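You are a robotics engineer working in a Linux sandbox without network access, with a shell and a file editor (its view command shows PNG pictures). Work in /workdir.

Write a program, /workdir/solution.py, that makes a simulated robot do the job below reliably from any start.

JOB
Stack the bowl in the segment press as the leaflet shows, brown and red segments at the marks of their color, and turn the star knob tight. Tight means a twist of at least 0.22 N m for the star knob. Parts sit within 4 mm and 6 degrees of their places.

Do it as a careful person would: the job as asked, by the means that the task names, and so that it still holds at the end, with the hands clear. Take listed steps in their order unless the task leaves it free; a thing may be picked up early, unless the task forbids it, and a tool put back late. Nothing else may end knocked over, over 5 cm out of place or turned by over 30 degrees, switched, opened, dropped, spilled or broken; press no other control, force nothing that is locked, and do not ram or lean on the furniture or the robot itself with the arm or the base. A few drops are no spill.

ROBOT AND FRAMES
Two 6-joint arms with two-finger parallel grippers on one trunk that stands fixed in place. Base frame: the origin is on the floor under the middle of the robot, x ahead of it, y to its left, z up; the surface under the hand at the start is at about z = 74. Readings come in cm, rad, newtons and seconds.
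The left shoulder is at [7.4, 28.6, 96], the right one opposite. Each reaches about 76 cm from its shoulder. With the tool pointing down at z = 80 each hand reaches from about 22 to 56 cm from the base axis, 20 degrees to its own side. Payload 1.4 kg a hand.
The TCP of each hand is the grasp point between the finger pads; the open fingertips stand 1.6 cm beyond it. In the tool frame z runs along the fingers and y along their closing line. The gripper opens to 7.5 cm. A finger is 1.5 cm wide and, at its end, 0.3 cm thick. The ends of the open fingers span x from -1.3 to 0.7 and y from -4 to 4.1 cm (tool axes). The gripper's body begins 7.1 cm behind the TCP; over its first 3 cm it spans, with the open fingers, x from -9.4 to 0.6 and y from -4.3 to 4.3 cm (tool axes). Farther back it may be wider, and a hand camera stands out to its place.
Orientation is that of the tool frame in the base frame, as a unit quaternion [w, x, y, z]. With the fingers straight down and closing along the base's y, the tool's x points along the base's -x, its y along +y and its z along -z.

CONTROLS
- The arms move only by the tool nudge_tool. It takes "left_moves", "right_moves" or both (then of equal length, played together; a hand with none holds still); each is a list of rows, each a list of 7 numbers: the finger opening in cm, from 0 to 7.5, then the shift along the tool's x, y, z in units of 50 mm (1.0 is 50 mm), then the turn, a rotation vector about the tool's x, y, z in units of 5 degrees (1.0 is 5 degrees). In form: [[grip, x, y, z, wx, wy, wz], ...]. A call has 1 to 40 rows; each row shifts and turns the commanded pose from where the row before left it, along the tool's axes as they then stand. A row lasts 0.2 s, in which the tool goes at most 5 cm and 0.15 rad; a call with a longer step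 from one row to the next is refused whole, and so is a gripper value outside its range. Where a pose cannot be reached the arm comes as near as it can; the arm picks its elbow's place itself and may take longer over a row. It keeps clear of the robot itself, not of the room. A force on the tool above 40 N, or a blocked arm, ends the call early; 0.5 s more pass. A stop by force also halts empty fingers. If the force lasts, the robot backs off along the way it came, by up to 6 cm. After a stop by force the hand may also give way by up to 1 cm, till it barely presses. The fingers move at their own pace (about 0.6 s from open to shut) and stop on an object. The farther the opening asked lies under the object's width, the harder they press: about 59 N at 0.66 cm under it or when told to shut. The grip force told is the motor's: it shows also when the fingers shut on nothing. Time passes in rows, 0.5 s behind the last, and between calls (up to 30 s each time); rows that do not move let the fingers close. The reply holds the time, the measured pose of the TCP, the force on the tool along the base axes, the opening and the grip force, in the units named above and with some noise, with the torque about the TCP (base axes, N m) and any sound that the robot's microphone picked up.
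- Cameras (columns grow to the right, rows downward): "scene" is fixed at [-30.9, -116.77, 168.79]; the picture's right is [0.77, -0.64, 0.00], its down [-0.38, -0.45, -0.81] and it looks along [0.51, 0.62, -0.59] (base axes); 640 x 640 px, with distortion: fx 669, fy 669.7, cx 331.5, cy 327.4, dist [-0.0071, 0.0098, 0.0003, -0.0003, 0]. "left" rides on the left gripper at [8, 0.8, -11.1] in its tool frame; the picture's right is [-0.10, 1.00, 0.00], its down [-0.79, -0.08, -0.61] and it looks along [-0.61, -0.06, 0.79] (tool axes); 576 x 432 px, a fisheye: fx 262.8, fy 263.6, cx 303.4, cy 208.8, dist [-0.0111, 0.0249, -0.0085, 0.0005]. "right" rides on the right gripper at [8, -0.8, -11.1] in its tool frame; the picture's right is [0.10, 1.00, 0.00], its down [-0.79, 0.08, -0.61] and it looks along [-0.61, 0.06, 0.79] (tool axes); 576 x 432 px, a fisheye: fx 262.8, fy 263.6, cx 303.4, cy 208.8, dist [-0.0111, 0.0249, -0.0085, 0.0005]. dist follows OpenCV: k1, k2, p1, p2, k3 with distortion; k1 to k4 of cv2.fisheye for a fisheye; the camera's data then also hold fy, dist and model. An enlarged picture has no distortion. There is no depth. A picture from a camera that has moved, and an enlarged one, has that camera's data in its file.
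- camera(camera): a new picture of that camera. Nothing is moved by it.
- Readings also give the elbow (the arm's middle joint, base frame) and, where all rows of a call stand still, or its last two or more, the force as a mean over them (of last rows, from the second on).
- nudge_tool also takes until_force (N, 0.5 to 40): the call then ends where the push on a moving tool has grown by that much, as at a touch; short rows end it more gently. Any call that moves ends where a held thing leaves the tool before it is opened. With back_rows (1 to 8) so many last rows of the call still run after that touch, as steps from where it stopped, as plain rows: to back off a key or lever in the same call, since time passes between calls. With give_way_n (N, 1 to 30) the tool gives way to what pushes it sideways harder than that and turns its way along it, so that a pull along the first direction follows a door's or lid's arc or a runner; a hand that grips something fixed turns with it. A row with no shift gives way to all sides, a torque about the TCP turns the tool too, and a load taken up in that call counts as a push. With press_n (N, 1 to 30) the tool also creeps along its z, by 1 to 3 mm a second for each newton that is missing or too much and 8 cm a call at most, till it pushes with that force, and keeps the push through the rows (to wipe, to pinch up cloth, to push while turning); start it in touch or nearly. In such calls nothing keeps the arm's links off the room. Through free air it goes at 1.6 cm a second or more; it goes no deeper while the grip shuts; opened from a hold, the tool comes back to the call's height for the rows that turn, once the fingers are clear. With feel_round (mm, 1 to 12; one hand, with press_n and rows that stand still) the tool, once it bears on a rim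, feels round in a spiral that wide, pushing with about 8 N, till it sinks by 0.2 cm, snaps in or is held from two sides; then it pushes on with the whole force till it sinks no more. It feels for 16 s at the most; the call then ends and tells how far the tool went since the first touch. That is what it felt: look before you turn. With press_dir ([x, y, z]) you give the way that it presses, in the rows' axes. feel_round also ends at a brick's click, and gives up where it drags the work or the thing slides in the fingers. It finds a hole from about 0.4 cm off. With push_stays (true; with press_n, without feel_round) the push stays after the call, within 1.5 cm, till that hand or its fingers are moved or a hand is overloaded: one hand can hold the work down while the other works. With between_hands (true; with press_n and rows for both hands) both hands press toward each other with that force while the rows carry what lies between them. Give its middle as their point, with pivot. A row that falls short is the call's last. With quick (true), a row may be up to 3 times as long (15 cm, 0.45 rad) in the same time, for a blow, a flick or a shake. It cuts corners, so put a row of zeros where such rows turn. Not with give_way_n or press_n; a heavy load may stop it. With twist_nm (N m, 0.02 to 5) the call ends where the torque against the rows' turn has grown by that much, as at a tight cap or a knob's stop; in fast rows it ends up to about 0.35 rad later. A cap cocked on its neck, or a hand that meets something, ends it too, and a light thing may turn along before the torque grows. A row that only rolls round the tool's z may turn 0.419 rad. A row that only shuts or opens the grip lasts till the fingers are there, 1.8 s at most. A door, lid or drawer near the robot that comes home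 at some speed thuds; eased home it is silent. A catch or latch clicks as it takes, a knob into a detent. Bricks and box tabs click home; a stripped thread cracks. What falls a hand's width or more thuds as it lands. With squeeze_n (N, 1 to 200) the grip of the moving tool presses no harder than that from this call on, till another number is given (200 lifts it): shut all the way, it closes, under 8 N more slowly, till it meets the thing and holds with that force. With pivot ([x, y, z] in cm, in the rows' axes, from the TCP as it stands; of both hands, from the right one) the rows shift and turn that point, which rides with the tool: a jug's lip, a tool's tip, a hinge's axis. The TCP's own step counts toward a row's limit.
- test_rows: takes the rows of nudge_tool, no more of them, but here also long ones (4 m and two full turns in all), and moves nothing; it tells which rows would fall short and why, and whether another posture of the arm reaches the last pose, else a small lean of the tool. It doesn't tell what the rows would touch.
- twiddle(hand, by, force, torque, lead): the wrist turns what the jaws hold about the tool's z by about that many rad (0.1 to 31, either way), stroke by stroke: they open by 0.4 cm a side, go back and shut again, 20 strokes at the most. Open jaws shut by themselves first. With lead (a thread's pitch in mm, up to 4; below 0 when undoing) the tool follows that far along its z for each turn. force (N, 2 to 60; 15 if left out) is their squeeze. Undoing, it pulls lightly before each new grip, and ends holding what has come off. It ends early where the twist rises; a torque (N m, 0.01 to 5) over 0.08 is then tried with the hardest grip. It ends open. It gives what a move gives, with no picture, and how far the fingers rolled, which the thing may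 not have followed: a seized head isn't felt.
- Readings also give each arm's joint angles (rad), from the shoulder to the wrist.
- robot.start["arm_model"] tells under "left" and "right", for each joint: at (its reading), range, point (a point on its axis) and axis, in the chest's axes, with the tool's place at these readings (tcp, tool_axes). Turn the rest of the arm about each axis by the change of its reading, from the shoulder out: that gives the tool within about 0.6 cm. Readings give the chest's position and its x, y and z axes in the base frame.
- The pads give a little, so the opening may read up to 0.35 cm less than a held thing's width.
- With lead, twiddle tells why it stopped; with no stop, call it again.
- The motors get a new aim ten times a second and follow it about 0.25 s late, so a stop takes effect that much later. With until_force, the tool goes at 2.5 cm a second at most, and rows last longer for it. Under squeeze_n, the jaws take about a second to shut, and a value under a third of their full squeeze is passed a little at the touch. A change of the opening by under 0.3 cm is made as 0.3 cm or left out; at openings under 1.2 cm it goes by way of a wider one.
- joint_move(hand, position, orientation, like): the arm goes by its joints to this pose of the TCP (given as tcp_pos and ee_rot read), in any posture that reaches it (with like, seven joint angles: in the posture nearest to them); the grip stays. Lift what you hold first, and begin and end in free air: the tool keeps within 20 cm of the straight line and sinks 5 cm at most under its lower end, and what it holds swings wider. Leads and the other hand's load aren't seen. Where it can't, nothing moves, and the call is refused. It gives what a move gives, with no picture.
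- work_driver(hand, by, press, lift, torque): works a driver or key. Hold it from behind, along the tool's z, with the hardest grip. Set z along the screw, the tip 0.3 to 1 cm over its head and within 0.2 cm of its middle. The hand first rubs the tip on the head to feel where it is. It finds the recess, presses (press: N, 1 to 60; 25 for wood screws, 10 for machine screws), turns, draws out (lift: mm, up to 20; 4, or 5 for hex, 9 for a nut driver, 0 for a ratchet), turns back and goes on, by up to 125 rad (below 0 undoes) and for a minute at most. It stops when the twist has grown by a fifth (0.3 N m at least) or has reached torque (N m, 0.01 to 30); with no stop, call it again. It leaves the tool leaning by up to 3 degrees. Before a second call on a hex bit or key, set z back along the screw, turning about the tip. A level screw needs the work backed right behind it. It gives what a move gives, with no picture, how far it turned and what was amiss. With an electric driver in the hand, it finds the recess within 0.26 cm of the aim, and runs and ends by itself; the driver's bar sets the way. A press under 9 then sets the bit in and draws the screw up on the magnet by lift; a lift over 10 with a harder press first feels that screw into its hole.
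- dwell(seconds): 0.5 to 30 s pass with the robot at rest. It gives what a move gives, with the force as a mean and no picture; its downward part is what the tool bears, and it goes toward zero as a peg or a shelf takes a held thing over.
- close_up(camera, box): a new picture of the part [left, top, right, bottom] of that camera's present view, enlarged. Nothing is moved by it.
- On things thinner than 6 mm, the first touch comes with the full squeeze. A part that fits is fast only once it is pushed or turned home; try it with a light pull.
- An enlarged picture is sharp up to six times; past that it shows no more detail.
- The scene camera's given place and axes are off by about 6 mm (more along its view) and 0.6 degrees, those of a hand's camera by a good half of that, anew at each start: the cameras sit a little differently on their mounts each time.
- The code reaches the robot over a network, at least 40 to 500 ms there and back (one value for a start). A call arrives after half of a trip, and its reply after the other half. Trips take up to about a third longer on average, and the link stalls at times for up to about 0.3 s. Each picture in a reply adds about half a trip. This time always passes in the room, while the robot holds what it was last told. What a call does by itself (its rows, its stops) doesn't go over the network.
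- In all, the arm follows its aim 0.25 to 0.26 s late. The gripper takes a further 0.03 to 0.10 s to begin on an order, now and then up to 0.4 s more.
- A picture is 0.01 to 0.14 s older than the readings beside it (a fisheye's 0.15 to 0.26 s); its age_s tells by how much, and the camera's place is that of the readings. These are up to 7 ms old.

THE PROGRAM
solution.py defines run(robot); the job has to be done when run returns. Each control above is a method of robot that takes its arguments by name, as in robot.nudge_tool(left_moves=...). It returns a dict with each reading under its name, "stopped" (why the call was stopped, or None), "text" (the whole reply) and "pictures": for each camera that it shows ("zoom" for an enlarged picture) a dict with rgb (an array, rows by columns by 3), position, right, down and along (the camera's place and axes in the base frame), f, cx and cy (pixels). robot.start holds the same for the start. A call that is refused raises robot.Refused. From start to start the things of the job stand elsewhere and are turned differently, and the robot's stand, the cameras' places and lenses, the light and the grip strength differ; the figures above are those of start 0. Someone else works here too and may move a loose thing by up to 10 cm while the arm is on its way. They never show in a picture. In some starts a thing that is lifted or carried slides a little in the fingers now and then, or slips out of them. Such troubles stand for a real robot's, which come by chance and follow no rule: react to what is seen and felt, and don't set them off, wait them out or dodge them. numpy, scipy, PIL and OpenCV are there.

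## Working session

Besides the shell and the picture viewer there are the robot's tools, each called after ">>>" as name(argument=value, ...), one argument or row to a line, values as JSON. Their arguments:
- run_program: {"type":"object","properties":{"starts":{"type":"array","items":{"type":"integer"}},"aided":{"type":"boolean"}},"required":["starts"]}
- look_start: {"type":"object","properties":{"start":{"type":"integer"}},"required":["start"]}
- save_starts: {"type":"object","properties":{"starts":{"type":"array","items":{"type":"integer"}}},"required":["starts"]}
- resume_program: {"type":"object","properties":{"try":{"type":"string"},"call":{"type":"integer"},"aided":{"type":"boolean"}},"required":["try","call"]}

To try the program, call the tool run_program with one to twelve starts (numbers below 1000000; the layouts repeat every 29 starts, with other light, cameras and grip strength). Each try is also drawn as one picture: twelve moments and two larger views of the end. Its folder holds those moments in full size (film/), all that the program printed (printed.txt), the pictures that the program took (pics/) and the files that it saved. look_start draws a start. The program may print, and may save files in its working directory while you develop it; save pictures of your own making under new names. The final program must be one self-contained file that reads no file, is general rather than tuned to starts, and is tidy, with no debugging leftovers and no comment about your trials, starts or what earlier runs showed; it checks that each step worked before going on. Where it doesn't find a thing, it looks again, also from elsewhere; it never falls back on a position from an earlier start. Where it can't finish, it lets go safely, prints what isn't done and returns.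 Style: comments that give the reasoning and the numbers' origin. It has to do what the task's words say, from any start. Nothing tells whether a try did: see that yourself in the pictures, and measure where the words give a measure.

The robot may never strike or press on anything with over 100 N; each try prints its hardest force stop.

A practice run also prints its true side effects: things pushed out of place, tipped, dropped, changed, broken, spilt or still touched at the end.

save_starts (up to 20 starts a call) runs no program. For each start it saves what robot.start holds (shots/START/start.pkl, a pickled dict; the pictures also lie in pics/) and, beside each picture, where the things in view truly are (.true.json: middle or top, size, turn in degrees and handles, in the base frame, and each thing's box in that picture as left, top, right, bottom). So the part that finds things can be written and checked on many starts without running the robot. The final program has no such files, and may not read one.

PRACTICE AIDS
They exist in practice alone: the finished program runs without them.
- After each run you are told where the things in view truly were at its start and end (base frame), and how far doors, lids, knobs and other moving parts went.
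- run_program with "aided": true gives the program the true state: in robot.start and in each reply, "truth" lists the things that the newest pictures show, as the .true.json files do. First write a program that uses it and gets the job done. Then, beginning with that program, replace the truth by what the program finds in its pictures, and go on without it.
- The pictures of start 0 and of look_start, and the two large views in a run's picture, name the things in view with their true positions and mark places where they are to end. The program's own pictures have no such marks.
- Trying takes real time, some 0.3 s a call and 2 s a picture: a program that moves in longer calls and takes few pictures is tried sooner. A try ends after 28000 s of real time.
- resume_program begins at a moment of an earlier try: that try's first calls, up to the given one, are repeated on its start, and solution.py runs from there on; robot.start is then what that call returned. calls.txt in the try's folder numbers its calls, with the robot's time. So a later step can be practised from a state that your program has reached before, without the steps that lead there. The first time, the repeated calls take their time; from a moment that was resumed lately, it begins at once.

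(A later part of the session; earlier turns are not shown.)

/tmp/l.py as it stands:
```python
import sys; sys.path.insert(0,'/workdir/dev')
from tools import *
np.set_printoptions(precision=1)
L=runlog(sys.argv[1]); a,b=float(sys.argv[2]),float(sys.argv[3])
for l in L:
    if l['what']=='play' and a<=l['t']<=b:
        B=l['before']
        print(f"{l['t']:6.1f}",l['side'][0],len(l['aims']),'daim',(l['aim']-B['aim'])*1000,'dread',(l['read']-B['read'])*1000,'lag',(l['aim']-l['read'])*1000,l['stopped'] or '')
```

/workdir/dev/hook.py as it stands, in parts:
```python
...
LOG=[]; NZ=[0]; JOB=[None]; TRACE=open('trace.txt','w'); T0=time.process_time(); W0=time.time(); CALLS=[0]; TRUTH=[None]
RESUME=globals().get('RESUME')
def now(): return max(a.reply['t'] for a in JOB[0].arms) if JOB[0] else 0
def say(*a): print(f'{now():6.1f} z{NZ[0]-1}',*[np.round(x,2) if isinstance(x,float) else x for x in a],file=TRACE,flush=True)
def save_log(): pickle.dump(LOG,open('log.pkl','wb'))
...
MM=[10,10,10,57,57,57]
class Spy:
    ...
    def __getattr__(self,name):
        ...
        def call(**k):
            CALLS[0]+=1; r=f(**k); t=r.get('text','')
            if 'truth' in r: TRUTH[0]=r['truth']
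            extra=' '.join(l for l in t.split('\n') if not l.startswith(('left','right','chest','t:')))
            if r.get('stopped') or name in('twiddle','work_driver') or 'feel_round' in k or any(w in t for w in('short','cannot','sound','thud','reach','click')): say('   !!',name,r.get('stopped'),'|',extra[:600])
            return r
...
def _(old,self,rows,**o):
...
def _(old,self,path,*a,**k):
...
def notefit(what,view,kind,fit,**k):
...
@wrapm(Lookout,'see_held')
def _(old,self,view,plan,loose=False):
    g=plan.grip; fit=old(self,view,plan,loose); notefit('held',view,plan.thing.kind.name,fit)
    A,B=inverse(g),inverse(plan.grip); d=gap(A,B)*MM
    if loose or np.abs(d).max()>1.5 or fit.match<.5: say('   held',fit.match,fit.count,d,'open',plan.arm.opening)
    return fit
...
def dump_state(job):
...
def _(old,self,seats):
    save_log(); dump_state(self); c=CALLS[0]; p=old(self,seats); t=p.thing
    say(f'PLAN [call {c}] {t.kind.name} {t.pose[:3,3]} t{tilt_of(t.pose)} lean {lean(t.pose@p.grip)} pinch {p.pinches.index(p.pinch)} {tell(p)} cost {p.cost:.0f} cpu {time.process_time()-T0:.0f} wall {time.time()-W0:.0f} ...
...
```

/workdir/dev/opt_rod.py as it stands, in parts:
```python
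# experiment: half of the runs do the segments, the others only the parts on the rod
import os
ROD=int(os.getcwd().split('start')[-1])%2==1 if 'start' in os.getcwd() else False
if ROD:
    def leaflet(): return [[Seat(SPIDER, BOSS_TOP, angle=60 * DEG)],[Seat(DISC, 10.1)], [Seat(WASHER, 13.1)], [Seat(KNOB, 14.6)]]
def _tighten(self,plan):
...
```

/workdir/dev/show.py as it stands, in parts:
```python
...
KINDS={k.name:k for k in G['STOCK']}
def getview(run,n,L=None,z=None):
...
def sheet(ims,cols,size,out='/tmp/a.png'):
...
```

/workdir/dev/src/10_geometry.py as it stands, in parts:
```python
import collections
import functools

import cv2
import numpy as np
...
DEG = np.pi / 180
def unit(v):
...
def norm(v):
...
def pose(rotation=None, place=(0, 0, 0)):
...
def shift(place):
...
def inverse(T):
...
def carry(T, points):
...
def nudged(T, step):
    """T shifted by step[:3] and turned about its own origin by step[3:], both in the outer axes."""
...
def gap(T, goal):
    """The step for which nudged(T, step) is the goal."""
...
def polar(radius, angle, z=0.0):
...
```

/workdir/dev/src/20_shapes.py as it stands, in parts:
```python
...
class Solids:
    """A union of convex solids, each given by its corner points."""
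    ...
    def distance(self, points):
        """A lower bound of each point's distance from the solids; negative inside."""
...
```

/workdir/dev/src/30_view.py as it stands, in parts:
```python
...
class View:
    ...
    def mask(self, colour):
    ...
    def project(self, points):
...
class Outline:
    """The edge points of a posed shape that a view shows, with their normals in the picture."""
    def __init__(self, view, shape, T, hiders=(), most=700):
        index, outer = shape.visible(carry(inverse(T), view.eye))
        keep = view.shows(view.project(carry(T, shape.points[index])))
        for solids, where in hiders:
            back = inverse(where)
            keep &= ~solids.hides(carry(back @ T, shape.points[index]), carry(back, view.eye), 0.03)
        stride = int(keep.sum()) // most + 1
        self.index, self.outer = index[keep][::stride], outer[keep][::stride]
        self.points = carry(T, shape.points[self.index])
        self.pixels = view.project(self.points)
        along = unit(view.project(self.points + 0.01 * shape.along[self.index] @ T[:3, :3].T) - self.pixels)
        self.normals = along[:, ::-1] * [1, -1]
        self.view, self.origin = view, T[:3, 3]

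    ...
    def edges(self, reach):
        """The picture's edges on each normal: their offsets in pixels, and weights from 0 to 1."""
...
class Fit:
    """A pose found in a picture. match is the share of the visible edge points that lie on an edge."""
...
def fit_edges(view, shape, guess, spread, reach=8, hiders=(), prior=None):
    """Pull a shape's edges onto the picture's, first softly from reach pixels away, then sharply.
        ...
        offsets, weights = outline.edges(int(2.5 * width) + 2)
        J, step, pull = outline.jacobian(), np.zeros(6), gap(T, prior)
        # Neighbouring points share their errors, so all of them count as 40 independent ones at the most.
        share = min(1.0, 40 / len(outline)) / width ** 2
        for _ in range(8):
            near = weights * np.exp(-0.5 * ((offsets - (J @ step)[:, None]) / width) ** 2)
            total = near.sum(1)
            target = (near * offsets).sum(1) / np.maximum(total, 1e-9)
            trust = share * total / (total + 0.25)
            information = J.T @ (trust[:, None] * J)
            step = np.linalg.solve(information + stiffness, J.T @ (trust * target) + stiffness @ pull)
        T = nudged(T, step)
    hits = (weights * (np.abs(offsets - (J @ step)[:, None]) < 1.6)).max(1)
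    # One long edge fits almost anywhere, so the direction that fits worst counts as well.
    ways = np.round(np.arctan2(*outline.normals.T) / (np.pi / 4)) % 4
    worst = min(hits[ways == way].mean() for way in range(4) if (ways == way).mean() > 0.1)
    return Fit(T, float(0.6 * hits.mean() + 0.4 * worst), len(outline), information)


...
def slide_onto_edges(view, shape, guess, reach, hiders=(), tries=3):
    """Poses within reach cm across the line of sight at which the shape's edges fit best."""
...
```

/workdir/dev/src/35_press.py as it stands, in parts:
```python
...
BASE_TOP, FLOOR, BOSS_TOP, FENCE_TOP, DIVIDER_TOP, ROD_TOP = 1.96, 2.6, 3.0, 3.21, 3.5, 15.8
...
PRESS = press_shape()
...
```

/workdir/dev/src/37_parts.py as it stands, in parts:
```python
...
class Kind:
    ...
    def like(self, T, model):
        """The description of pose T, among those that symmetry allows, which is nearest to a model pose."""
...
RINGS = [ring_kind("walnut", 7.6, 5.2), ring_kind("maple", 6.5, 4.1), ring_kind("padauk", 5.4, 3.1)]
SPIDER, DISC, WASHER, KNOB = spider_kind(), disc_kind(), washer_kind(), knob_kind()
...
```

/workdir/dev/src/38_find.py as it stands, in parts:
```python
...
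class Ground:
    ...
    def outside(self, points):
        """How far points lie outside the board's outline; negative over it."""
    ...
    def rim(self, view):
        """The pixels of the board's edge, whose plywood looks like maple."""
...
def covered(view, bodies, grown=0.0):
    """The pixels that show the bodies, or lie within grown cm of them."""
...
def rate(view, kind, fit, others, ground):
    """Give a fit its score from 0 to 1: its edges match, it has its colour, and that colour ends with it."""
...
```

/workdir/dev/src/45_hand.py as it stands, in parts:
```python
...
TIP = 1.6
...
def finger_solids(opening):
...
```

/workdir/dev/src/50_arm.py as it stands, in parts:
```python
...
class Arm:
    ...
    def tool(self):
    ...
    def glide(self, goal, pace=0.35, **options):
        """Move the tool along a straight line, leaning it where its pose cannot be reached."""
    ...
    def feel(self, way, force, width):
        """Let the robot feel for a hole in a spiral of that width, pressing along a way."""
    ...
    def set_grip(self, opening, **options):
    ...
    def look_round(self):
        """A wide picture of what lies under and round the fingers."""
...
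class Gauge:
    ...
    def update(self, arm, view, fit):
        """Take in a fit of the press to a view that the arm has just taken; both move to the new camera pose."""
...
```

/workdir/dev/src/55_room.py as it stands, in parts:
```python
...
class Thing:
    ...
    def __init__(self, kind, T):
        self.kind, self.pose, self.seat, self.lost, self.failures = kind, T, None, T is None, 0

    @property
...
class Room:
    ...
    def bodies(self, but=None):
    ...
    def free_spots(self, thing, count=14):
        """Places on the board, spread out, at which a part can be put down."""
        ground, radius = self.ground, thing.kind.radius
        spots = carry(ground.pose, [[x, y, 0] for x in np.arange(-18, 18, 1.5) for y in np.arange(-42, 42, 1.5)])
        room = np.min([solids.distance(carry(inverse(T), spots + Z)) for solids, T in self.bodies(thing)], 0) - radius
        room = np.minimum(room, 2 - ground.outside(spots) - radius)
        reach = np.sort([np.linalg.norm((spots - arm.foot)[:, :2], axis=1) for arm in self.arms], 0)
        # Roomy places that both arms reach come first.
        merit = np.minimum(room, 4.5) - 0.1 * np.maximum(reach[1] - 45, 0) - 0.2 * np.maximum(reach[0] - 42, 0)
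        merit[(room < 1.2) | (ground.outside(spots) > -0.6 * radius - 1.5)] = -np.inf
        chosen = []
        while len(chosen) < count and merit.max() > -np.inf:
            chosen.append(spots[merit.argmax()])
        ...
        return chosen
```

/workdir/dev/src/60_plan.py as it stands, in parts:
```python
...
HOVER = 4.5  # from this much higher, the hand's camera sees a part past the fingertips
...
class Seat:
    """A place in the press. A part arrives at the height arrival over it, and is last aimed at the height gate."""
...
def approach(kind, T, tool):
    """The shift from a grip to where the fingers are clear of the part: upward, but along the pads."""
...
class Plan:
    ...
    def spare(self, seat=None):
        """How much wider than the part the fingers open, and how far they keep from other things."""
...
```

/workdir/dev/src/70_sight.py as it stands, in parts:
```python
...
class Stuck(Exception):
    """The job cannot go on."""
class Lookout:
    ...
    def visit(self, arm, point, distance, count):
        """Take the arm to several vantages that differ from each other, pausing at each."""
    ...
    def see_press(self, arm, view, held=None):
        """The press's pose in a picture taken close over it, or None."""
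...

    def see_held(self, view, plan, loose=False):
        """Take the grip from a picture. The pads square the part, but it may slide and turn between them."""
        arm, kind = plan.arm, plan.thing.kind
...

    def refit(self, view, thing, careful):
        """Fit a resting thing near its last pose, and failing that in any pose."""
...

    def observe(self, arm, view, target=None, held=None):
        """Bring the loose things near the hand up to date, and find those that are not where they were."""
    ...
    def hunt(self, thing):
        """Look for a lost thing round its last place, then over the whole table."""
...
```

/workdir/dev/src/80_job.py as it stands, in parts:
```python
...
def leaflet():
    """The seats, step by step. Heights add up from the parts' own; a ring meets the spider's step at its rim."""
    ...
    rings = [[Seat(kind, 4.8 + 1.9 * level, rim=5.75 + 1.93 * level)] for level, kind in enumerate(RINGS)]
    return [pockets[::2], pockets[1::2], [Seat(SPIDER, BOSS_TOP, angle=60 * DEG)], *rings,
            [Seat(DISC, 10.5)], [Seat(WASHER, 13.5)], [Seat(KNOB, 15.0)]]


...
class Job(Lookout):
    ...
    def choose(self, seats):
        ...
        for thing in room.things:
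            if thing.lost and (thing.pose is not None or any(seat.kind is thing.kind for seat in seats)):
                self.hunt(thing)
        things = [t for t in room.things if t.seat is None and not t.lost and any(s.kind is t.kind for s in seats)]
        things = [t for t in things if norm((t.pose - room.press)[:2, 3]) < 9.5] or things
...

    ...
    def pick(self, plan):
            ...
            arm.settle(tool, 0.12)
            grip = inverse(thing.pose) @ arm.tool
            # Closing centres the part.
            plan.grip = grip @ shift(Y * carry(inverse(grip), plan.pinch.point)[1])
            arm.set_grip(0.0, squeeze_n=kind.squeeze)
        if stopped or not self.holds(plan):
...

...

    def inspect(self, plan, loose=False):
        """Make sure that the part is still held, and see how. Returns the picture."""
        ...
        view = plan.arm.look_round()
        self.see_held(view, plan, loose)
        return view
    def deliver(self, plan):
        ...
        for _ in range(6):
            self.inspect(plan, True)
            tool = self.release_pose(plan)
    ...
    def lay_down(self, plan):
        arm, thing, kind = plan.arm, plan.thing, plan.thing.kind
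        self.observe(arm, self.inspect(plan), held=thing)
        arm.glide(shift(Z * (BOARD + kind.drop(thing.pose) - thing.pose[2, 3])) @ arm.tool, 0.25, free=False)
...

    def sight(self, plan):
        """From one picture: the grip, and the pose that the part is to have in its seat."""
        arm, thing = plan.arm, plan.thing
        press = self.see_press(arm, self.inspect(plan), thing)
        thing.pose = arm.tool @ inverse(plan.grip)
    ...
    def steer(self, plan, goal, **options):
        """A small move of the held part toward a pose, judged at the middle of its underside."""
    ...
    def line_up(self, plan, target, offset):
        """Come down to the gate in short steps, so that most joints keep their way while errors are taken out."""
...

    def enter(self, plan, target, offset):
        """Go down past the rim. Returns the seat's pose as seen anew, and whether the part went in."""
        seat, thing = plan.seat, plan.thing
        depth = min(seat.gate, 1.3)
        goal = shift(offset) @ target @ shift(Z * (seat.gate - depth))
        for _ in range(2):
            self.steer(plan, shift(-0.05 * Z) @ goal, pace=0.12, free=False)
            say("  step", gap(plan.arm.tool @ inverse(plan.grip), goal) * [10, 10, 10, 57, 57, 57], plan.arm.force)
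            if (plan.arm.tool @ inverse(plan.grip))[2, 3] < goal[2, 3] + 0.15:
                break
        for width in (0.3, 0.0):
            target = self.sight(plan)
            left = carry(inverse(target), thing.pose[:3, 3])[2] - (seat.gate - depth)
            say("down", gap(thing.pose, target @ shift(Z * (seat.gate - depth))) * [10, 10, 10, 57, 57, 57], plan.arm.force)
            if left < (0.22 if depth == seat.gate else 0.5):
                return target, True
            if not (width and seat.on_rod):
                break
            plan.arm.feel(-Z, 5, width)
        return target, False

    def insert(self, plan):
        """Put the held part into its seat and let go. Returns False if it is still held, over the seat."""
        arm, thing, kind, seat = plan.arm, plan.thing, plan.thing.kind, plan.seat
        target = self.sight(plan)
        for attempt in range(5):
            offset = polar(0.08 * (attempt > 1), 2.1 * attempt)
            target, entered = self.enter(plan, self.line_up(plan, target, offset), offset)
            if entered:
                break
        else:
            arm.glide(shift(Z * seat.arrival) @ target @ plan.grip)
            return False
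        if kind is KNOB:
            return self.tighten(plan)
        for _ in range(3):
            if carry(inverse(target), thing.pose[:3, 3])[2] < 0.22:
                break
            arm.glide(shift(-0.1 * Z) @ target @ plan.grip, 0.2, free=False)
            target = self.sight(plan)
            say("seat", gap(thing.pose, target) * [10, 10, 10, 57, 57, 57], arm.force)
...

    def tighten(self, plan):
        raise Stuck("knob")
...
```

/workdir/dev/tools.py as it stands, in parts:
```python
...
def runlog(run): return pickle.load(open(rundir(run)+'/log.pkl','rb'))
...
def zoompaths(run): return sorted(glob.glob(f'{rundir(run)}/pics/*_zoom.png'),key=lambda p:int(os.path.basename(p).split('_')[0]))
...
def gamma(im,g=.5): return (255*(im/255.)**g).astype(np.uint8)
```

```bash
cd /workdir/dev; cat > t_seat.py <<'E'
import sys; sys.path.insert(0,'/workdir/dev')
from show import *
globals().update(G)
np.set_printoptions(precision=1)
seats=[s for st in leaflet() for s in st]
for run in sys.argv[1:]:
  L=runlog(run); z=zoompaths(run)
  for f in L:
    if f['what']=='fit' and f['tag']=='left' and 'segm' in f['kind']:
        n=f['zoom']; v=getview(run,n,L,z); k=KINDS[f['kind']]
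        P=[g for g in L if g['what']=='fit' and g['zoom']==n and g['tag']=='press']
        if not P: continue
        P=v.pose@P[0]['pose']; T=v.pose@f['pose']
        seat=min(seats[:12],key=lambda s:norm((P@s.pose-T)[:3,3])); S=P@seat.pose
        tr=v.log['truth']; pr=[t for t in tr if 'press' in t['name']][0]
        c=np.array(pr['centre'][:2])+(S-P)[:2,3]
        t=min([t for t in tr if t['name']==k.name],key=lambda t:norm(t['centre'][:2]-c))
        hid=[(PRESS.solids,P)]
        a=fit_edges(v,k.shape,S,[.08,.08,.03,.008,.008,.03],6,hid)
        b=max((fit_edges(v,k.shape,U,[.5,.5,.5,.2,.2,.2],10,hid) for U in slide_onto_edges(v,k.shape,S,1.0,hid)),key=lambda f:f.match)
        rate(v,k,a,covered(v,[]),type('g',(),{'colour':lambda s,v,c:(v.mask(c),np.zeros((v.size,v.size),bool))})())
        print(run,n,k.name[:6],'truth',t['centre'][2],t['tilt'],'tight %.2f sc %.2f n%d'%(a.match,a.score,a.count),(inverse(S)@a.pose)[:3,3]*10,'loose %.2f'%b.match,gap(b.pose,S)*[10,10,10,57,57,57])
E
python3 t_seat.py 12_0 12_2 | head -60
```

```text
12_0 41 walnut truth 79.1 0 tight 0.82 sc 0.82 n96 [ 0.  -0.8  0. ] loose 0.75 [ 4.8  0.8 -6.6  2.  -4.8 -0.2]
12_0 77 walnut truth 79.1 0 tight 0.71 sc 0.74 n101 [ 0.5 -0.1  0.1] loose 0.81 [  5.1  -0.8 -10.6  -5.2   2.2  -0.4]
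12_0 164 walnut truth 79.1 0 tight 0.67 sc 0.73 n95 [-0.1  0.6 -0.1] loose 0.78 [ 1.9  6.5 -8.6 -5.7  6.2  0.6]
12_0 176 walnut truth 79.1 0 tight 0.82 sc 0.81 n97 [-0.1  0.6 -0.2] loose 0.74 [ 1.2  5.5 -9.3 -1.8  3.   0.1]
12_0 194 walnut truth 79.1 0 tight 0.82 sc 0.82 n93 [-0.3  0.7 -0.1] loose 0.82 [ 0.9  2.  -0.9  0.9 -1.3 -0.7]
12_0 245 walnut truth 79.1 0 tight 0.83 sc 0.81 n98 [-0.4  0.1 -0.2] loose 0.82 [ 4.3 -4.1 -9.2  6.6  1.7  0.5]
12_0 258 walnut truth 79.1 0 tight 0.88 sc 0.83 n95 [-0.1 -0.4  0.1] loose 0.89 [ 2.8 -0.2 -2.1 -1.  -1.4 -1.8]
12_0 329 walnut truth 79.1 0 tight 0.76 sc 0.78 n96 [ 0.5 -0.7  0.1] loose 0.75 [ 4.9  0.5 -6.5  1.3 -5.2 -0.1]
12_0 408 walnut truth 79.1 0 tight 0.78 sc 0.80 n96 [ 0.3 -0.7  0.1] loose 0.77 [ 4.9  0.4 -6.4  1.2 -5.  -0.2]
12_0 449 walnut truth 79.1 0 tight 0.65 sc 0.71 n98 [-0.2 -0.7  0.1] loose 0.89 [  3.5  -1.8 -11.4  -5.9  14.7  -1.3]
12_0 489 walnut truth 79.1 0 tight 0.76 sc 0.78 n95 [ 0.3 -0.6  0. ] loose 0.84 [ 4.3  0.1 -4.1  0.9 -3.6 -0.4]
12_0 601 walnut truth 79.1 0 tight 0.79 sc 0.81 n96 [ 0.1 -0.8  0.1] loose 0.76 [ 4.8  0.1 -5.4  0.1 -3.7 -0.7]
12_0 694 padauk truth 79.1 0 tight 0.84 sc 0.85 n98 [-0.8  0.1 -0. ] loose 0.80 [ 2.7 -4.5 -9.1 -5.5 -1.7 -0.2]
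12_0 721 padauk truth 79.1 0 tight 0.82 sc 0.82 n97 [ 0.2 -0.7  0. ] loose 0.93 [  2.4  -4.7 -13.3  11.6  16.1  -1.2]
12_0 750 padauk truth 79.1 0 tight 0.68 sc 0.72 n99 [-0.   0.1  0.1] loose 0.81 [  0.   -5.5 -14.2  15.3  24.4  -3.2]
12_0 779 padauk truth 79.1 0 tight 0.75 sc 0.79 n97 [-0.3 -0.5 -0.1] loose 0.81 [ 2.9 -3.7 -9.4 18.1 10.6 -3.3]
12_0 802 padauk truth 79.1 0 tight 0.70 sc 0.75 n113 [-0.  -0.5 -0.1] loose 0.91 [  4.5  -3.  -12.9  18.5   7.4   0.9]
12_0 829 padauk truth 79.1 0 tight 0.90 sc 0.89 n111 [-0.8 -0.3 -0.1] loose 0.77 [ 2.8 -4.  -9.  19.6 10.7 -3.5]
12_0 854 padauk truth 79.1 0 tight 0.82 sc 0.83 n98 [-0.7 -0.1 -0. ] loose 0.84 [  2.9  -4.9 -13.9  12.9  10.3  -0.8]
12_0 900 padauk truth 79.1 0 tight 0.76 sc 0.78 n101 [ 0.5 -0.4  0.1] loose 0.86 [  2.1  -2.4 -10.7  14.8   8.3  -2.4]
12_0 975 padauk truth 79.1 0 tight 0.68 sc 0.71 n95 [-0.3  0.5 -0.1] loose 0.95 [ 4.8  2.  -9.3  2.1 21.6  2.3]
12_0 1006 padauk truth 79.1 0 tight 0.68 sc 0.71 n96 [-0.8  0.4 -0.1] loose 0.85 [  5.8   2.8 -10.4   3.   18.1   2.4]
12_0 1105 padauk truth 79.1 0 tight 0.70 sc 0.72 n96 [-0.2  0.4 -0.2] loose 0.79 [ 4.7  1.7 -9.2  1.5 21.9  1.1]
12_0 1132 padauk truth 79.1 0 tight 0.89 sc 0.82 n97 [-0.1  0.1 -0.2] loose 0.93 [  4.8   2.4 -10.3   3.5  23.3   2. ]
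12_0 1199 padauk truth 79.1 0 tight 0.71 sc 0.74 n97 [ 0.5 -0.7  0.1] loose 0.89 [  2.4  -4.4 -10.4  11.1  13.1  -0.8]
12_0 1247 padauk truth 79.1 0 tight 0.85 sc 0.83 n94 [ 0.4 -1.   0. ] loose 0.79 [ 2.3 -2.8 -2.9 -1.6 -1.  -1. ]
12_2 29 walnut truth 79.1 0 tight 0.78 sc 0.79 n96 [-0.5 -0.5 -0.1] loose 0.80 [ 5.   0.4 -7.1  2.3 -5.3 -0.2]
12_2 120 walnut truth 79.1 0 tight 0.68 sc 0.73 n99 [-0.2 -0.1 -0. ] loose 0.83 [ 1.   5.1 -9.3 -6.2  7.1  0.2]
12_2 169 walnut truth 79.1 0 tight 0.74 sc 0.76 n98 [-0.1  0.1 -0.1] loose 0.86 [ 0.9  5.1 -9.4 -6.   6.6  0.5]
12_2 191 walnut truth 79.1 0 tight 0.84 sc 0.87 n95 [-0.1  0.4 -0.2] loose 0.78 [ 2.3  4.  -4.1  1.1 -4.6 -0.9]
12_2 203 walnut truth 79.1 0 tight 0.81 sc 0.81 n95 [ 0.4 -1.   0.1] loose 0.83 [ 4.9  0.5 -5.1  0.6 -3.7 -0.7]
12_2 257 walnut truth 79.1 0 tight 0.77 sc 0.77 n98 [-0.5  0.2 -0. ] loose 0.81 [ 3.  -1.8 -4.3 -1.7 -6.6  0.2]
12_2 311 walnut truth 79.1 0 tight 0.83 sc 0.80 n97 [-0.2  0.2 -0.1] loose 0.80 [  4.6  -4.5 -10.4   6.7   1.    0.3]
12_2 323 padauk truth 79.1 0 tight 0.87 sc 0.81 n94 [ 0.3 -1.   0. ] loose 0.88 [ 1.8 -2.6 -1.8 -1.1 -0.5 -1. ]
12_2 331 padauk truth 79.1 0 tight 0.69 sc 0.70 n96 [ 0.   0.5 -0.1] loose 0.77 [ 5.1 -0.2 -7.1 -4.1 -6.  -0.6]
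12_2 340 padauk truth 79.1 0 tight 0.87 sc 0.80 n99 [-0.1 -0.5 -0.1] loose 0.93 [-0.2 -0.6 -0.  -4.4 -1.8 -0.7]
12_2 360 padauk truth 79.1 0 tight 0.70 sc 0.71 n97 [-0.1  0.4 -0. ] loose 0.78 [-2.6  4.1 -7.5  7.1  0.3 -0.4]
12_2 389 padauk truth 79.1 0 tight 0.66 sc 0.69 n98 [ 0.2  0.5 -0. ] loose 0.98 [ -2.4   4.2 -12.6  -9.2 -10.2  -0.2]
12_2 398 padauk truth 79.1 0 tight 0.85 sc 0.80 n97 [-0.4  0.1 -0.1] loose 0.94 [ -5.2   3.8 -12.6 -18.6  -5.3   1.9]
12_2 442 padauk truth 79.1 0 tight 0.78 sc 0.77 n95 [-0.8  0.4 -0.1] loose 0.77 [-3.2  1.8 -3.5  1.4  4.1 -1.2]
12_2 454 padauk truth 79.1 0 tight 0.69 sc 0.70 n98 [0.6 0.4 0. ] loose 0.93 [ -3.2   4.1 -13.1 -20.4  -5.3   1.6]
12_2 516 padauk truth 79.1 0 tight 0.61 sc 0.66 n98 [-0.3 -0.1 -0. ] loose 0.79 [ -3.6   3.9 -10.7  -9.9  -1.   -2.7]
12_2 577 padauk truth 79.1 0 tight 0.83 sc 0.80 n97 [-0.1  0.4 -0.1] loose 0.82 [ -3.9   3.9 -10.8 -17.5  -7.1   1.4]
12_2 589 padauk truth 79.1 0 tight 0.89 sc 0.83 n97 [-0.2  0.2 -0.1] loose 0.94 [ 0.3  0.5  0.5  3.2 -3.1 -0.6]
12_2 605 walnut truth 79.1 0 tight 0.81 sc 0.82 n96 [-0.3 -0.7 -0. ] loose 0.87 [  5.5  -1.4 -10.9  -6.7  26.3  -2.1]
12_2 667 walnut truth 79.1 0 tight 0.76 sc 0.77 n95 [ 0.3 -0.8  0. ] loose 0.90 [  5.6  -1.7 -10.2  -7.4  24.7  -2.9]
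12_2 679 walnut truth 79.1 0 tight 0.72 sc 0.75 n97 [-0.2 -0.7  0.1] loose 0.91 [  5.7  -0.7 -13.3  -2.   17.6  -0.8]
```

```bash
cd /workdir/dev; cat > /tmp/l3.py <<'E'
import sys; sys.path.insert(0,'/workdir/dev')
from show import *
globals().update(G)
seats=[s for st in leaflet() for s in st]; ims=[]
for run,ns in (('12_0',(41,449,750)),('12_2',(389,516,589))):
  L=runlog(run); z=zoompaths(run)
  for n in ns:
    f=[f for f in L if f['what']=='fit' and f['tag']=='left' and f['zoom']==n][0]; v=getview(run,n,L,z); k=KINDS[f['kind']]
    P=v.pose@[g for g in L if g['what']=='fit' and g['zoom']==n and g['tag']=='press'][0]['pose']; T=v.pose@f['pose']
    S=P@min(seats[:12],key=lambda s:norm((P@s.pose-T)[:3,3])).pose
    im=cv2.resize(gamma(v.rgb,.7),None,fx=4,fy=4,interpolation=cv2.INTER_CUBIC)
    o=Outline(v,k.shape,S,[(PRESS.solids,P)])
    for p in o.pixels: cv2.circle(im,tuple(((p+.5)*4-.5).round().astype(int).tolist()),2,(0,255,0),-1)
    for p in Outline(v,PRESS,P,[(k.solids,S)],9999).pixels: cv2.circle(im,tuple(((p+.5)*4-.5).round().astype(int).tolist()),2,(0,255,255),-1)
    c=(v.project(S[:3,3])*4).astype(int); ims.append(im[c[1]-300:c[1]+300,c[0]-300:c[0]+300])
sheet(ims,3,430)
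E
python3 /tmp/l3.py
```

```text
(no output)
```

View /tmp/a.png

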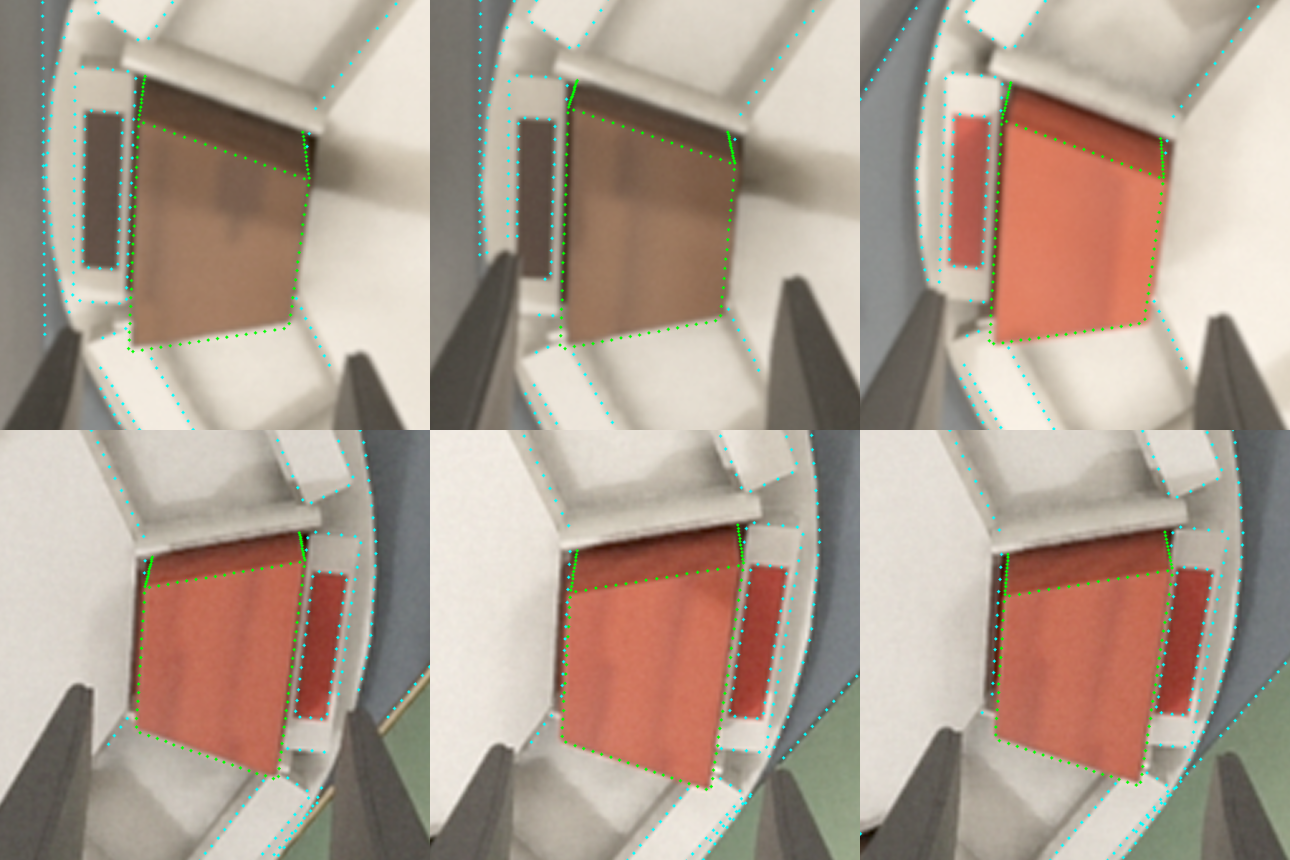

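```bash
cd /workdir/dev; python3 - <<'E'
def sub(p,pairs):
    s=open(p).read()
    for a,b in pairs:
        assert a in s,(p,a); s=s.replace(a,b)
    open(p,'w').write(s)
def cut(p,a,b,new):
    s=open(p).read(); i=s.index(a); j=s.index(b,i) if b else len(s); open(p,'w').write(s[:i]+new+s[j:])
sub('src/30_view.py',[("""        along = unit(view.project(self.points + 0.01 * shape.along[self.index] @ T[:3, :3].T) - self.pixels)
        self.normals = along[:, ::-1] * [1, -1]
""","""        along = shape.along[self.index] @ T[:3, :3].T
        self.normals = unit(view.project(self.points + 0.01 * along) - self.pixels)[:, ::-1] * [1, -1]
        # The points of an edge that runs along the line of sight crowd together, so they count for less.
        self.weights = np.linalg.norm(np.cross(along, unit(self.points - view.eye)), axis=1) + 0.01
"""),("trust = share * total / (total + 0.25)","trust = share * outline.weights * total / (total + 0.25)"),
("""    worst = min(hits[ways == way].mean() for way in range(4) if (ways == way).mean() > 0.1)
    return Fit(T, float(0.6 * hits.mean() + 0.4 * worst), len(outline), information)""",
"""    shares = [outline.weights * (ways == way) / outline.weights.sum() for way in range(4)]
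    worst = min(hits @ share / share.sum() for share in shares if share.sum() > 0.1)
    return Fit(T, float(0.6 * hits @ sum(shares) + 0.4 * worst), len(outline), information)""")])
cut('src/70_sight.py',"    def see_held(","    def refit(",'''    def see_held(self, view, plan, doubt):
        """Take the grip from a picture. The pads square the part, but it may slide and turn between them.

        Close over the press, marks and shadows pass for the part's edges. So a new grip is believed only if it
        fits better by doubt than the known one does.
        """
        arm, kind = plan.arm, plan.thing.kind
        guess, R = arm.tool @ inverse(plan.grip), arm.tool[:3, :3]
        lever = guess[:3, 3] - carry(arm.tool, Z * (TIP - 0.6))
        mix = np.block([[R, np.cross(R.T, lever).T], [np.zeros((3, 3)), R]])
        square = 0.15 if plan.pinch.cost >= 6 else 0.04
        spread = mix @ np.diag(np.square([0.4, 0.15, 0.4, square, 0.2, square])) @ mix.T
        # The fingers hide only what lies behind them, and the part is partly before them.
        fingers = [(Solids(finger_solids(arm.opening + 0.1)), arm.tool)]
        view.blind, blind = np.zeros_like(view.blind), view.blind
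        best = kept = fit_edges(view, kind.shape, guess, [0.015] * 3 + [0.004] * 3, 3, fingers)
        if kept.match + doubt < 0.85:
            best = fit_edges(view, kind.shape, guess, spread, 12, fingers)
        if max(best.match, kept.match + doubt) < 0.65:
            tilted = [nudged(guess, mix @ [0, 0, 0, 0, angle, 0]) for angle in (-0.5, -0.25, 0, 0.25, 0.5)]
            starts = [T for start in tilted for T in slide_onto_edges(view, kind.shape, start, 1.2, fingers, 2)]
            others = [fit_edges(view, kind.shape, T, spread, 12, fingers) for T in starts]
            best = max([best] + others, key=lambda other: other.match + 0.04 * (other is best))
        view.blind = blind
        if best.match <= max(kept.match + doubt, 0.35):
            best, kept.pose = kept, guess
        plan.thing.pose = kind.like(best.pose, guess)
        plan.grip = inverse(plan.thing.pose) @ arm.tool
        return best

    def sits(self, arm, view, thing, seat):
        """How well a view shows a part in its seat, within the seat's own play of about 1 mm."""
        kind, press = thing.kind, self.see_press(arm, view)
        press = self.room.press if press is None else press
        T, others = kind.like(press @ seat.pose, thing.pose), self.room.bodies(thing)
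        spread = [0.08, 0.08, 0.03 + 0.1 * (seat.gate > 2.5 or kind in RINGS), 0.01, 0.01, 0.03]
        fit = fit_edges(view, kind.shape, T, spread, 6, others)
        miss = gap(fit.pose, kind.like(T, fit.pose))
        return fit, miss

''')
p='src/80_job.py'
sub(p,[("""            grip = inverse(thing.pose) @ arm.tool
            # Closing centres the part.
            plan.grip = grip @ shift(Y * carry(inverse(grip), plan.pinch.point)[1])
""","""            grip = inverse(thing.pose) @ arm.tool
            # Closing centres the part.
            plan.grip = grip @ shift(Y * carry(inverse(grip) @ plan.grip, Z * TIP)[1])
"""),
("def inspect(self, plan, loose=False):","def inspect(self, plan, doubt):"),("self.see_held(view, plan, loose)","self.see_held(view, plan, doubt)"),
("self.inspect(plan, True)","self.inspect(plan, -1)"),("self.observe(arm, self.inspect(plan), held=thing)","self.observe(arm, self.inspect(plan, 0.05), held=thing)"),
("def sight(self, plan):","def sight(self, plan, doubt=0.2):"),("self.see_press(arm, self.inspect(plan), thing)","self.see_press(arm, self.inspect(plan, doubt), thing)"),
("[Seat(SPIDER, BOSS_TOP,","[Seat(SPIDER, 3.3,"),("Seat(DISC, 10.5)], [Seat(WASHER, 13.5)], [Seat(KNOB, 15.0)","Seat(DISC, 10.6)], [Seat(WASHER, 13.6)], [Seat(KNOB, 15.1)"),
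("""            if thing.lost and (thing.pose is not None or any(seat.kind is thing.kind for seat in seats)):
                self.hunt(thing)
""","""            wanted = any(seat.kind is thing.kind for seat in seats)
            if thing.lost and (wanted or thing.pose is not None) and not thing.hunted:
                self.hunt(thing)
                thing.hunted = thing.lost
""")])
cut(p,"    def enter(","    def tighten(",'''    def enter(self, plan, target, offset):
        """Go down past the rim. Returns the seat's pose as seen anew, and whether the part went in.

        The arm presses with 15 N for each cm that it is held back, so it is led by half a cm at the most.
        """
        arm, seat = plan.arm, plan.seat
        end, stalls = max(seat.gate - 1.3, 0), 0
        while stalls < 2 and self.height(plan, target) > end + 0.12:
            before = self.height(plan, target)
            self.steer(plan, shift(offset) @ target @ shift(Z * max(before - 0.5, end - 0.08)), pace=0.12, free=False)
            stalls += self.height(plan, target) > before - 0.12
            say("  step", gap(arm.tool @ inverse(plan.grip), target @ shift(Z * end)) * MM, arm.force)
        for width in (0.3, 0.0):
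            target = self.sight(plan)
            say("down", gap(plan.thing.pose, target @ shift(Z * end)) * MM)
            if self.height(plan, target) < end + (0.45 if end else 0.25):
                return target, True
            if not (width and seat.on_rod):
                break
            arm.feel(-Z, 5, width)
        return target, False

    def height(self, plan, target):
        return (inverse(target) @ plan.arm.tool @ inverse(plan.grip))[2, 3]

    def insert(self, plan):
        """Put the held part into its seat and let go. Returns False if it is still held, over the seat."""
        arm, thing, kind, seat = plan.arm, plan.thing, plan.thing.kind, plan.seat
        for attempt in range(5):
            offset = polar(0.08 * (attempt > 1), 2.1 * attempt)
            target = self.line_up(plan, self.sight(plan, 0.03 - 0.1 * attempt), offset)
            target, entered = self.enter(plan, target, offset)
            if entered:
                break
            arm.glide(shift(Z * seat.arrival) @ target @ plan.grip)
        else:
            return False
        if kind is KNOB:
            return self.tighten(plan)
        while self.height(plan, target) > 0.15:
            before = self.height(plan, target)
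            arm.glide(shift(Z * (0.5 if before > 1 else -0.08)) @ target @ plan.grip, 0.2, free=False)
            if self.height(plan, target) > before - 0.15:
                break
        if seat.gate > 1.3:
            target = self.sight(plan)
            say("seat", gap(thing.pose, target) * MM, arm.force)
        arm.set_grip(plan.pinch.width + plan.spare(seat)[0])
        arm.glide(shift(Z * max(HOVER, approach(kind, target, arm.tool)[2])) @ arm.tool, free=False)
        thing.pose = target
        self.confirm(arm, thing, seat)
        return True

    def confirm(self, arm, thing, seat):
        """Count a part as seated if a picture shows it well within the 4 mm and 6 degrees allowed."""
        point = thing.pose[:3, 3]
        for other in itertools.chain([False], self.visit(arm, point, 20, 2)):
            view = arm.look_round()
            fit, miss = self.sits(arm, view, thing, seat)
            say("LEFT", thing.kind.name, miss * MM, fit.match, fit.count)
            notefit("left", view, thing.kind.name, fit)
            if fit.match > 0.5 and norm(miss[:3]) < 0.32 and norm(miss[3:]) < 0.08:
                thing.seat, seat.thing = thing.kind.like(seat.pose, inverse(self.room.press) @ fit.pose), thing
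                return
        thing.lost = True

''')
sub('src/10_geometry.py',[("import functools\n","import functools\nimport itertools\n")])
sub('src/55_room.py',[("        self.kind, self.pose, self.seat, self.lost, self.failures = kind, T, None, T is None, 0\n",
"        self.kind, self.pose, self.seat = kind, T, None\n        self.lost, self.hunted, self.failures = T is None, False, 0\n"),
("""        room = np.min([solids.distance(carry(inverse(T), spots + Z)) for solids, T in self.bodies(thing)], 0) - radius
        room = np.minimum(room, 2 - ground.outside(spots) - radius)
""","""        room = np.minimum(PRESS.solids.distance(carry(inverse(self.press), spots + Z)), 2 - ground.outside(spots))
        for solids, T in self.bodies(thing)[1:]:
            room = np.minimum(room, np.linalg.norm((spots - T[:3, 3])[:, :2], axis=1) - 0.9 * solids.radius)
        room -= radius
""")])
sub('hook.py',[("def _(old,self,view,plan,loose=False):","def _(old,self,view,plan,doubt):"),("old(self,view,plan,loose); notefit('held',view,plan.thing.kind.name,fit)","old(self,view,plan,doubt); notefit('held',view,plan.thing.kind.name,fit); loose=doubt==-1"),
("np.abs(d).max()>1.5 or","np.abs(d).max()>.8 or"),
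("    save_log(); dump_state(self);","    if max(t.failures for t in self.room.things)>4.5: raise Stuck('dev: too many failures')\n    save_log(); dump_state(self);"),
("            CALLS[0]+=1; r=f(**k)","            if time.time()-W0>CAP: raise Stuck('dev: wall time')\n            CALLS[0]+=1; r=f(**k)"),
("RESUME=globals().get('RESUME')","RESUME=globals().get('RESUME'); CAP=globals().get('CAP',2100)"),
("say('   !!',name,r.get('stopped'),'|',extra[:600])","say('   !!',name,extra.replace('; the commanded pose is now the measured one','')[:500])")])
sub('opt_rod.py',[("[Seat(SPIDER, BOSS_TOP, angle=60 * DEG)],[Seat(DISC, 10.1)], [Seat(WASHER, 13.1)], [Seat(KNOB, 14.6)]","[Seat(SPIDER, 3.3, angle=60 * DEG)],[Seat(DISC, 10.55)], [Seat(WASHER, 13.55)], [Seat(KNOB, 15.05)]"),("import os","import os\nCAP=1300")])
E
python3 build.py opt_rod.py hook.py; sed -n 252,259p ../runs/012_start0/trace.txt | cut -c1-150;  grep -B4 -A4 'held thing left' ../runs/012_start2/trace.txt | cut -c1-150; python3 /tmp/l.py 12_2 428 436
```

```text
2286 lines
 560.1 z181    refit TARGET walnut segment [ 30.7 -17.8  81.2] 0.79 [ 4.9  3.9 -4.4 10.7 -5.7 -2.9]
 571.6 z181 PICK FAILED 4.19
 571.6 z181 PLAN [call 439] walnut segment [ 31.2 -17.4  80.8] t34 lean 22 pinch 0 right -> seat 60 effort 0 lean 15 cost 12 cpu 45 wall 817
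 573.0 z182    refit TARGET walnut segment [ 31.2 -17.4  80.8] 0.77 [ 3.   2.1 -6.2  2.  -1.   0.7]
 577.2 z182    !! nudge_tool stopped in row 1 (right hand): the held thing left the tool; the commanded pose is now the measured one | stops so far: 1
 584.0 z182 PICK FAILED 4.22
 584.0 z182 PLAN [call 448] walnut segment [ 31.5 -17.2  80.2] t36 lean 23 pinch 0 right -> seat 60 effort 0 lean 15 cost 12 cpu 45 wall 830
 585.2 z183    refit TARGET walnut segment [ 31.5 -17.2  80.2] 0.72 [ 0.9 -0.2 -1.   2.  -1.1 -0.1]
 416.8 z121    refit TARGET walnut segment [ 32.3 -17.4  80.1] 0.76 [-2.3 -2.6  3.9 -0.7  0.  -1.2]
 427.3 z121 PICK FAILED 4.15
 427.3 z121 PLAN [call 290] walnut segment [ 32.  -17.7  80.5] t9 lean 5 pinch 0 right -> seat 60 effort 0 lean 5 cost 10 cpu 33 wall 531
 428.6 z122    refit TARGET walnut segment [ 32.  -17.7  80.5] 0.77 [-0.5  0.4  0.1  0.2  0.3  0.8]
 432.9 z122    !! nudge_tool stopped in row 1 (right hand): the held thing left the tool; the commanded pose is now the measured one | stopped in row 
 439.5 z122 PICK FAILED 4.15
 439.5 z122 PLAN [call 299] walnut segment [ 32.  -17.6  80.5] t9 lean 4 pinch 0 right -> seat 60 effort 0 lean 5 cost 10 cpu 33 wall 542
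 440.8 z123    refit TARGET walnut segment [ 32.  -17.6  80.5] 0.77 [ 0.6 -1.   0.4 -0.3  0.1 -0.8]
 451.0 z123 PICK FAILED 4.22
 428.6 r 3 daim [ -0.3  -2.8  42.1 -80.6  41.6   0. ] dread [  2.5  -7.7  12.3 -37.5  43.1   3. ] lag [  3.2 -21.4  13.  -26.4  13.4   7.9] 
 430.2 r 4 daim [-25.9  87.3  37.2 -74.3 -47.9 -50.5] dread [-16.8  44.4  37.1 -73.7 -17.9 -26.8] lag [ -5.9  21.6  13.1 -26.9 -16.6 -15.8] 
 431.7 r 4 daim [ 18.1  49.8  38.1 -87.8  36.9   0. ] dread [  6.3  47.3  43.6 -90.8   6.   -5.6] lag [  6.   24.1   7.6 -24.   14.2 -10.2] 
 432.9 r 3 daim [ -0.1   6.1   0.  -10.4   0.   31.1] dread [-0.6  8.3 -0.5 -5.8 -1.7  8.4] lag [  6.5  21.9   8.1 -28.6  15.9  12.5] 
```

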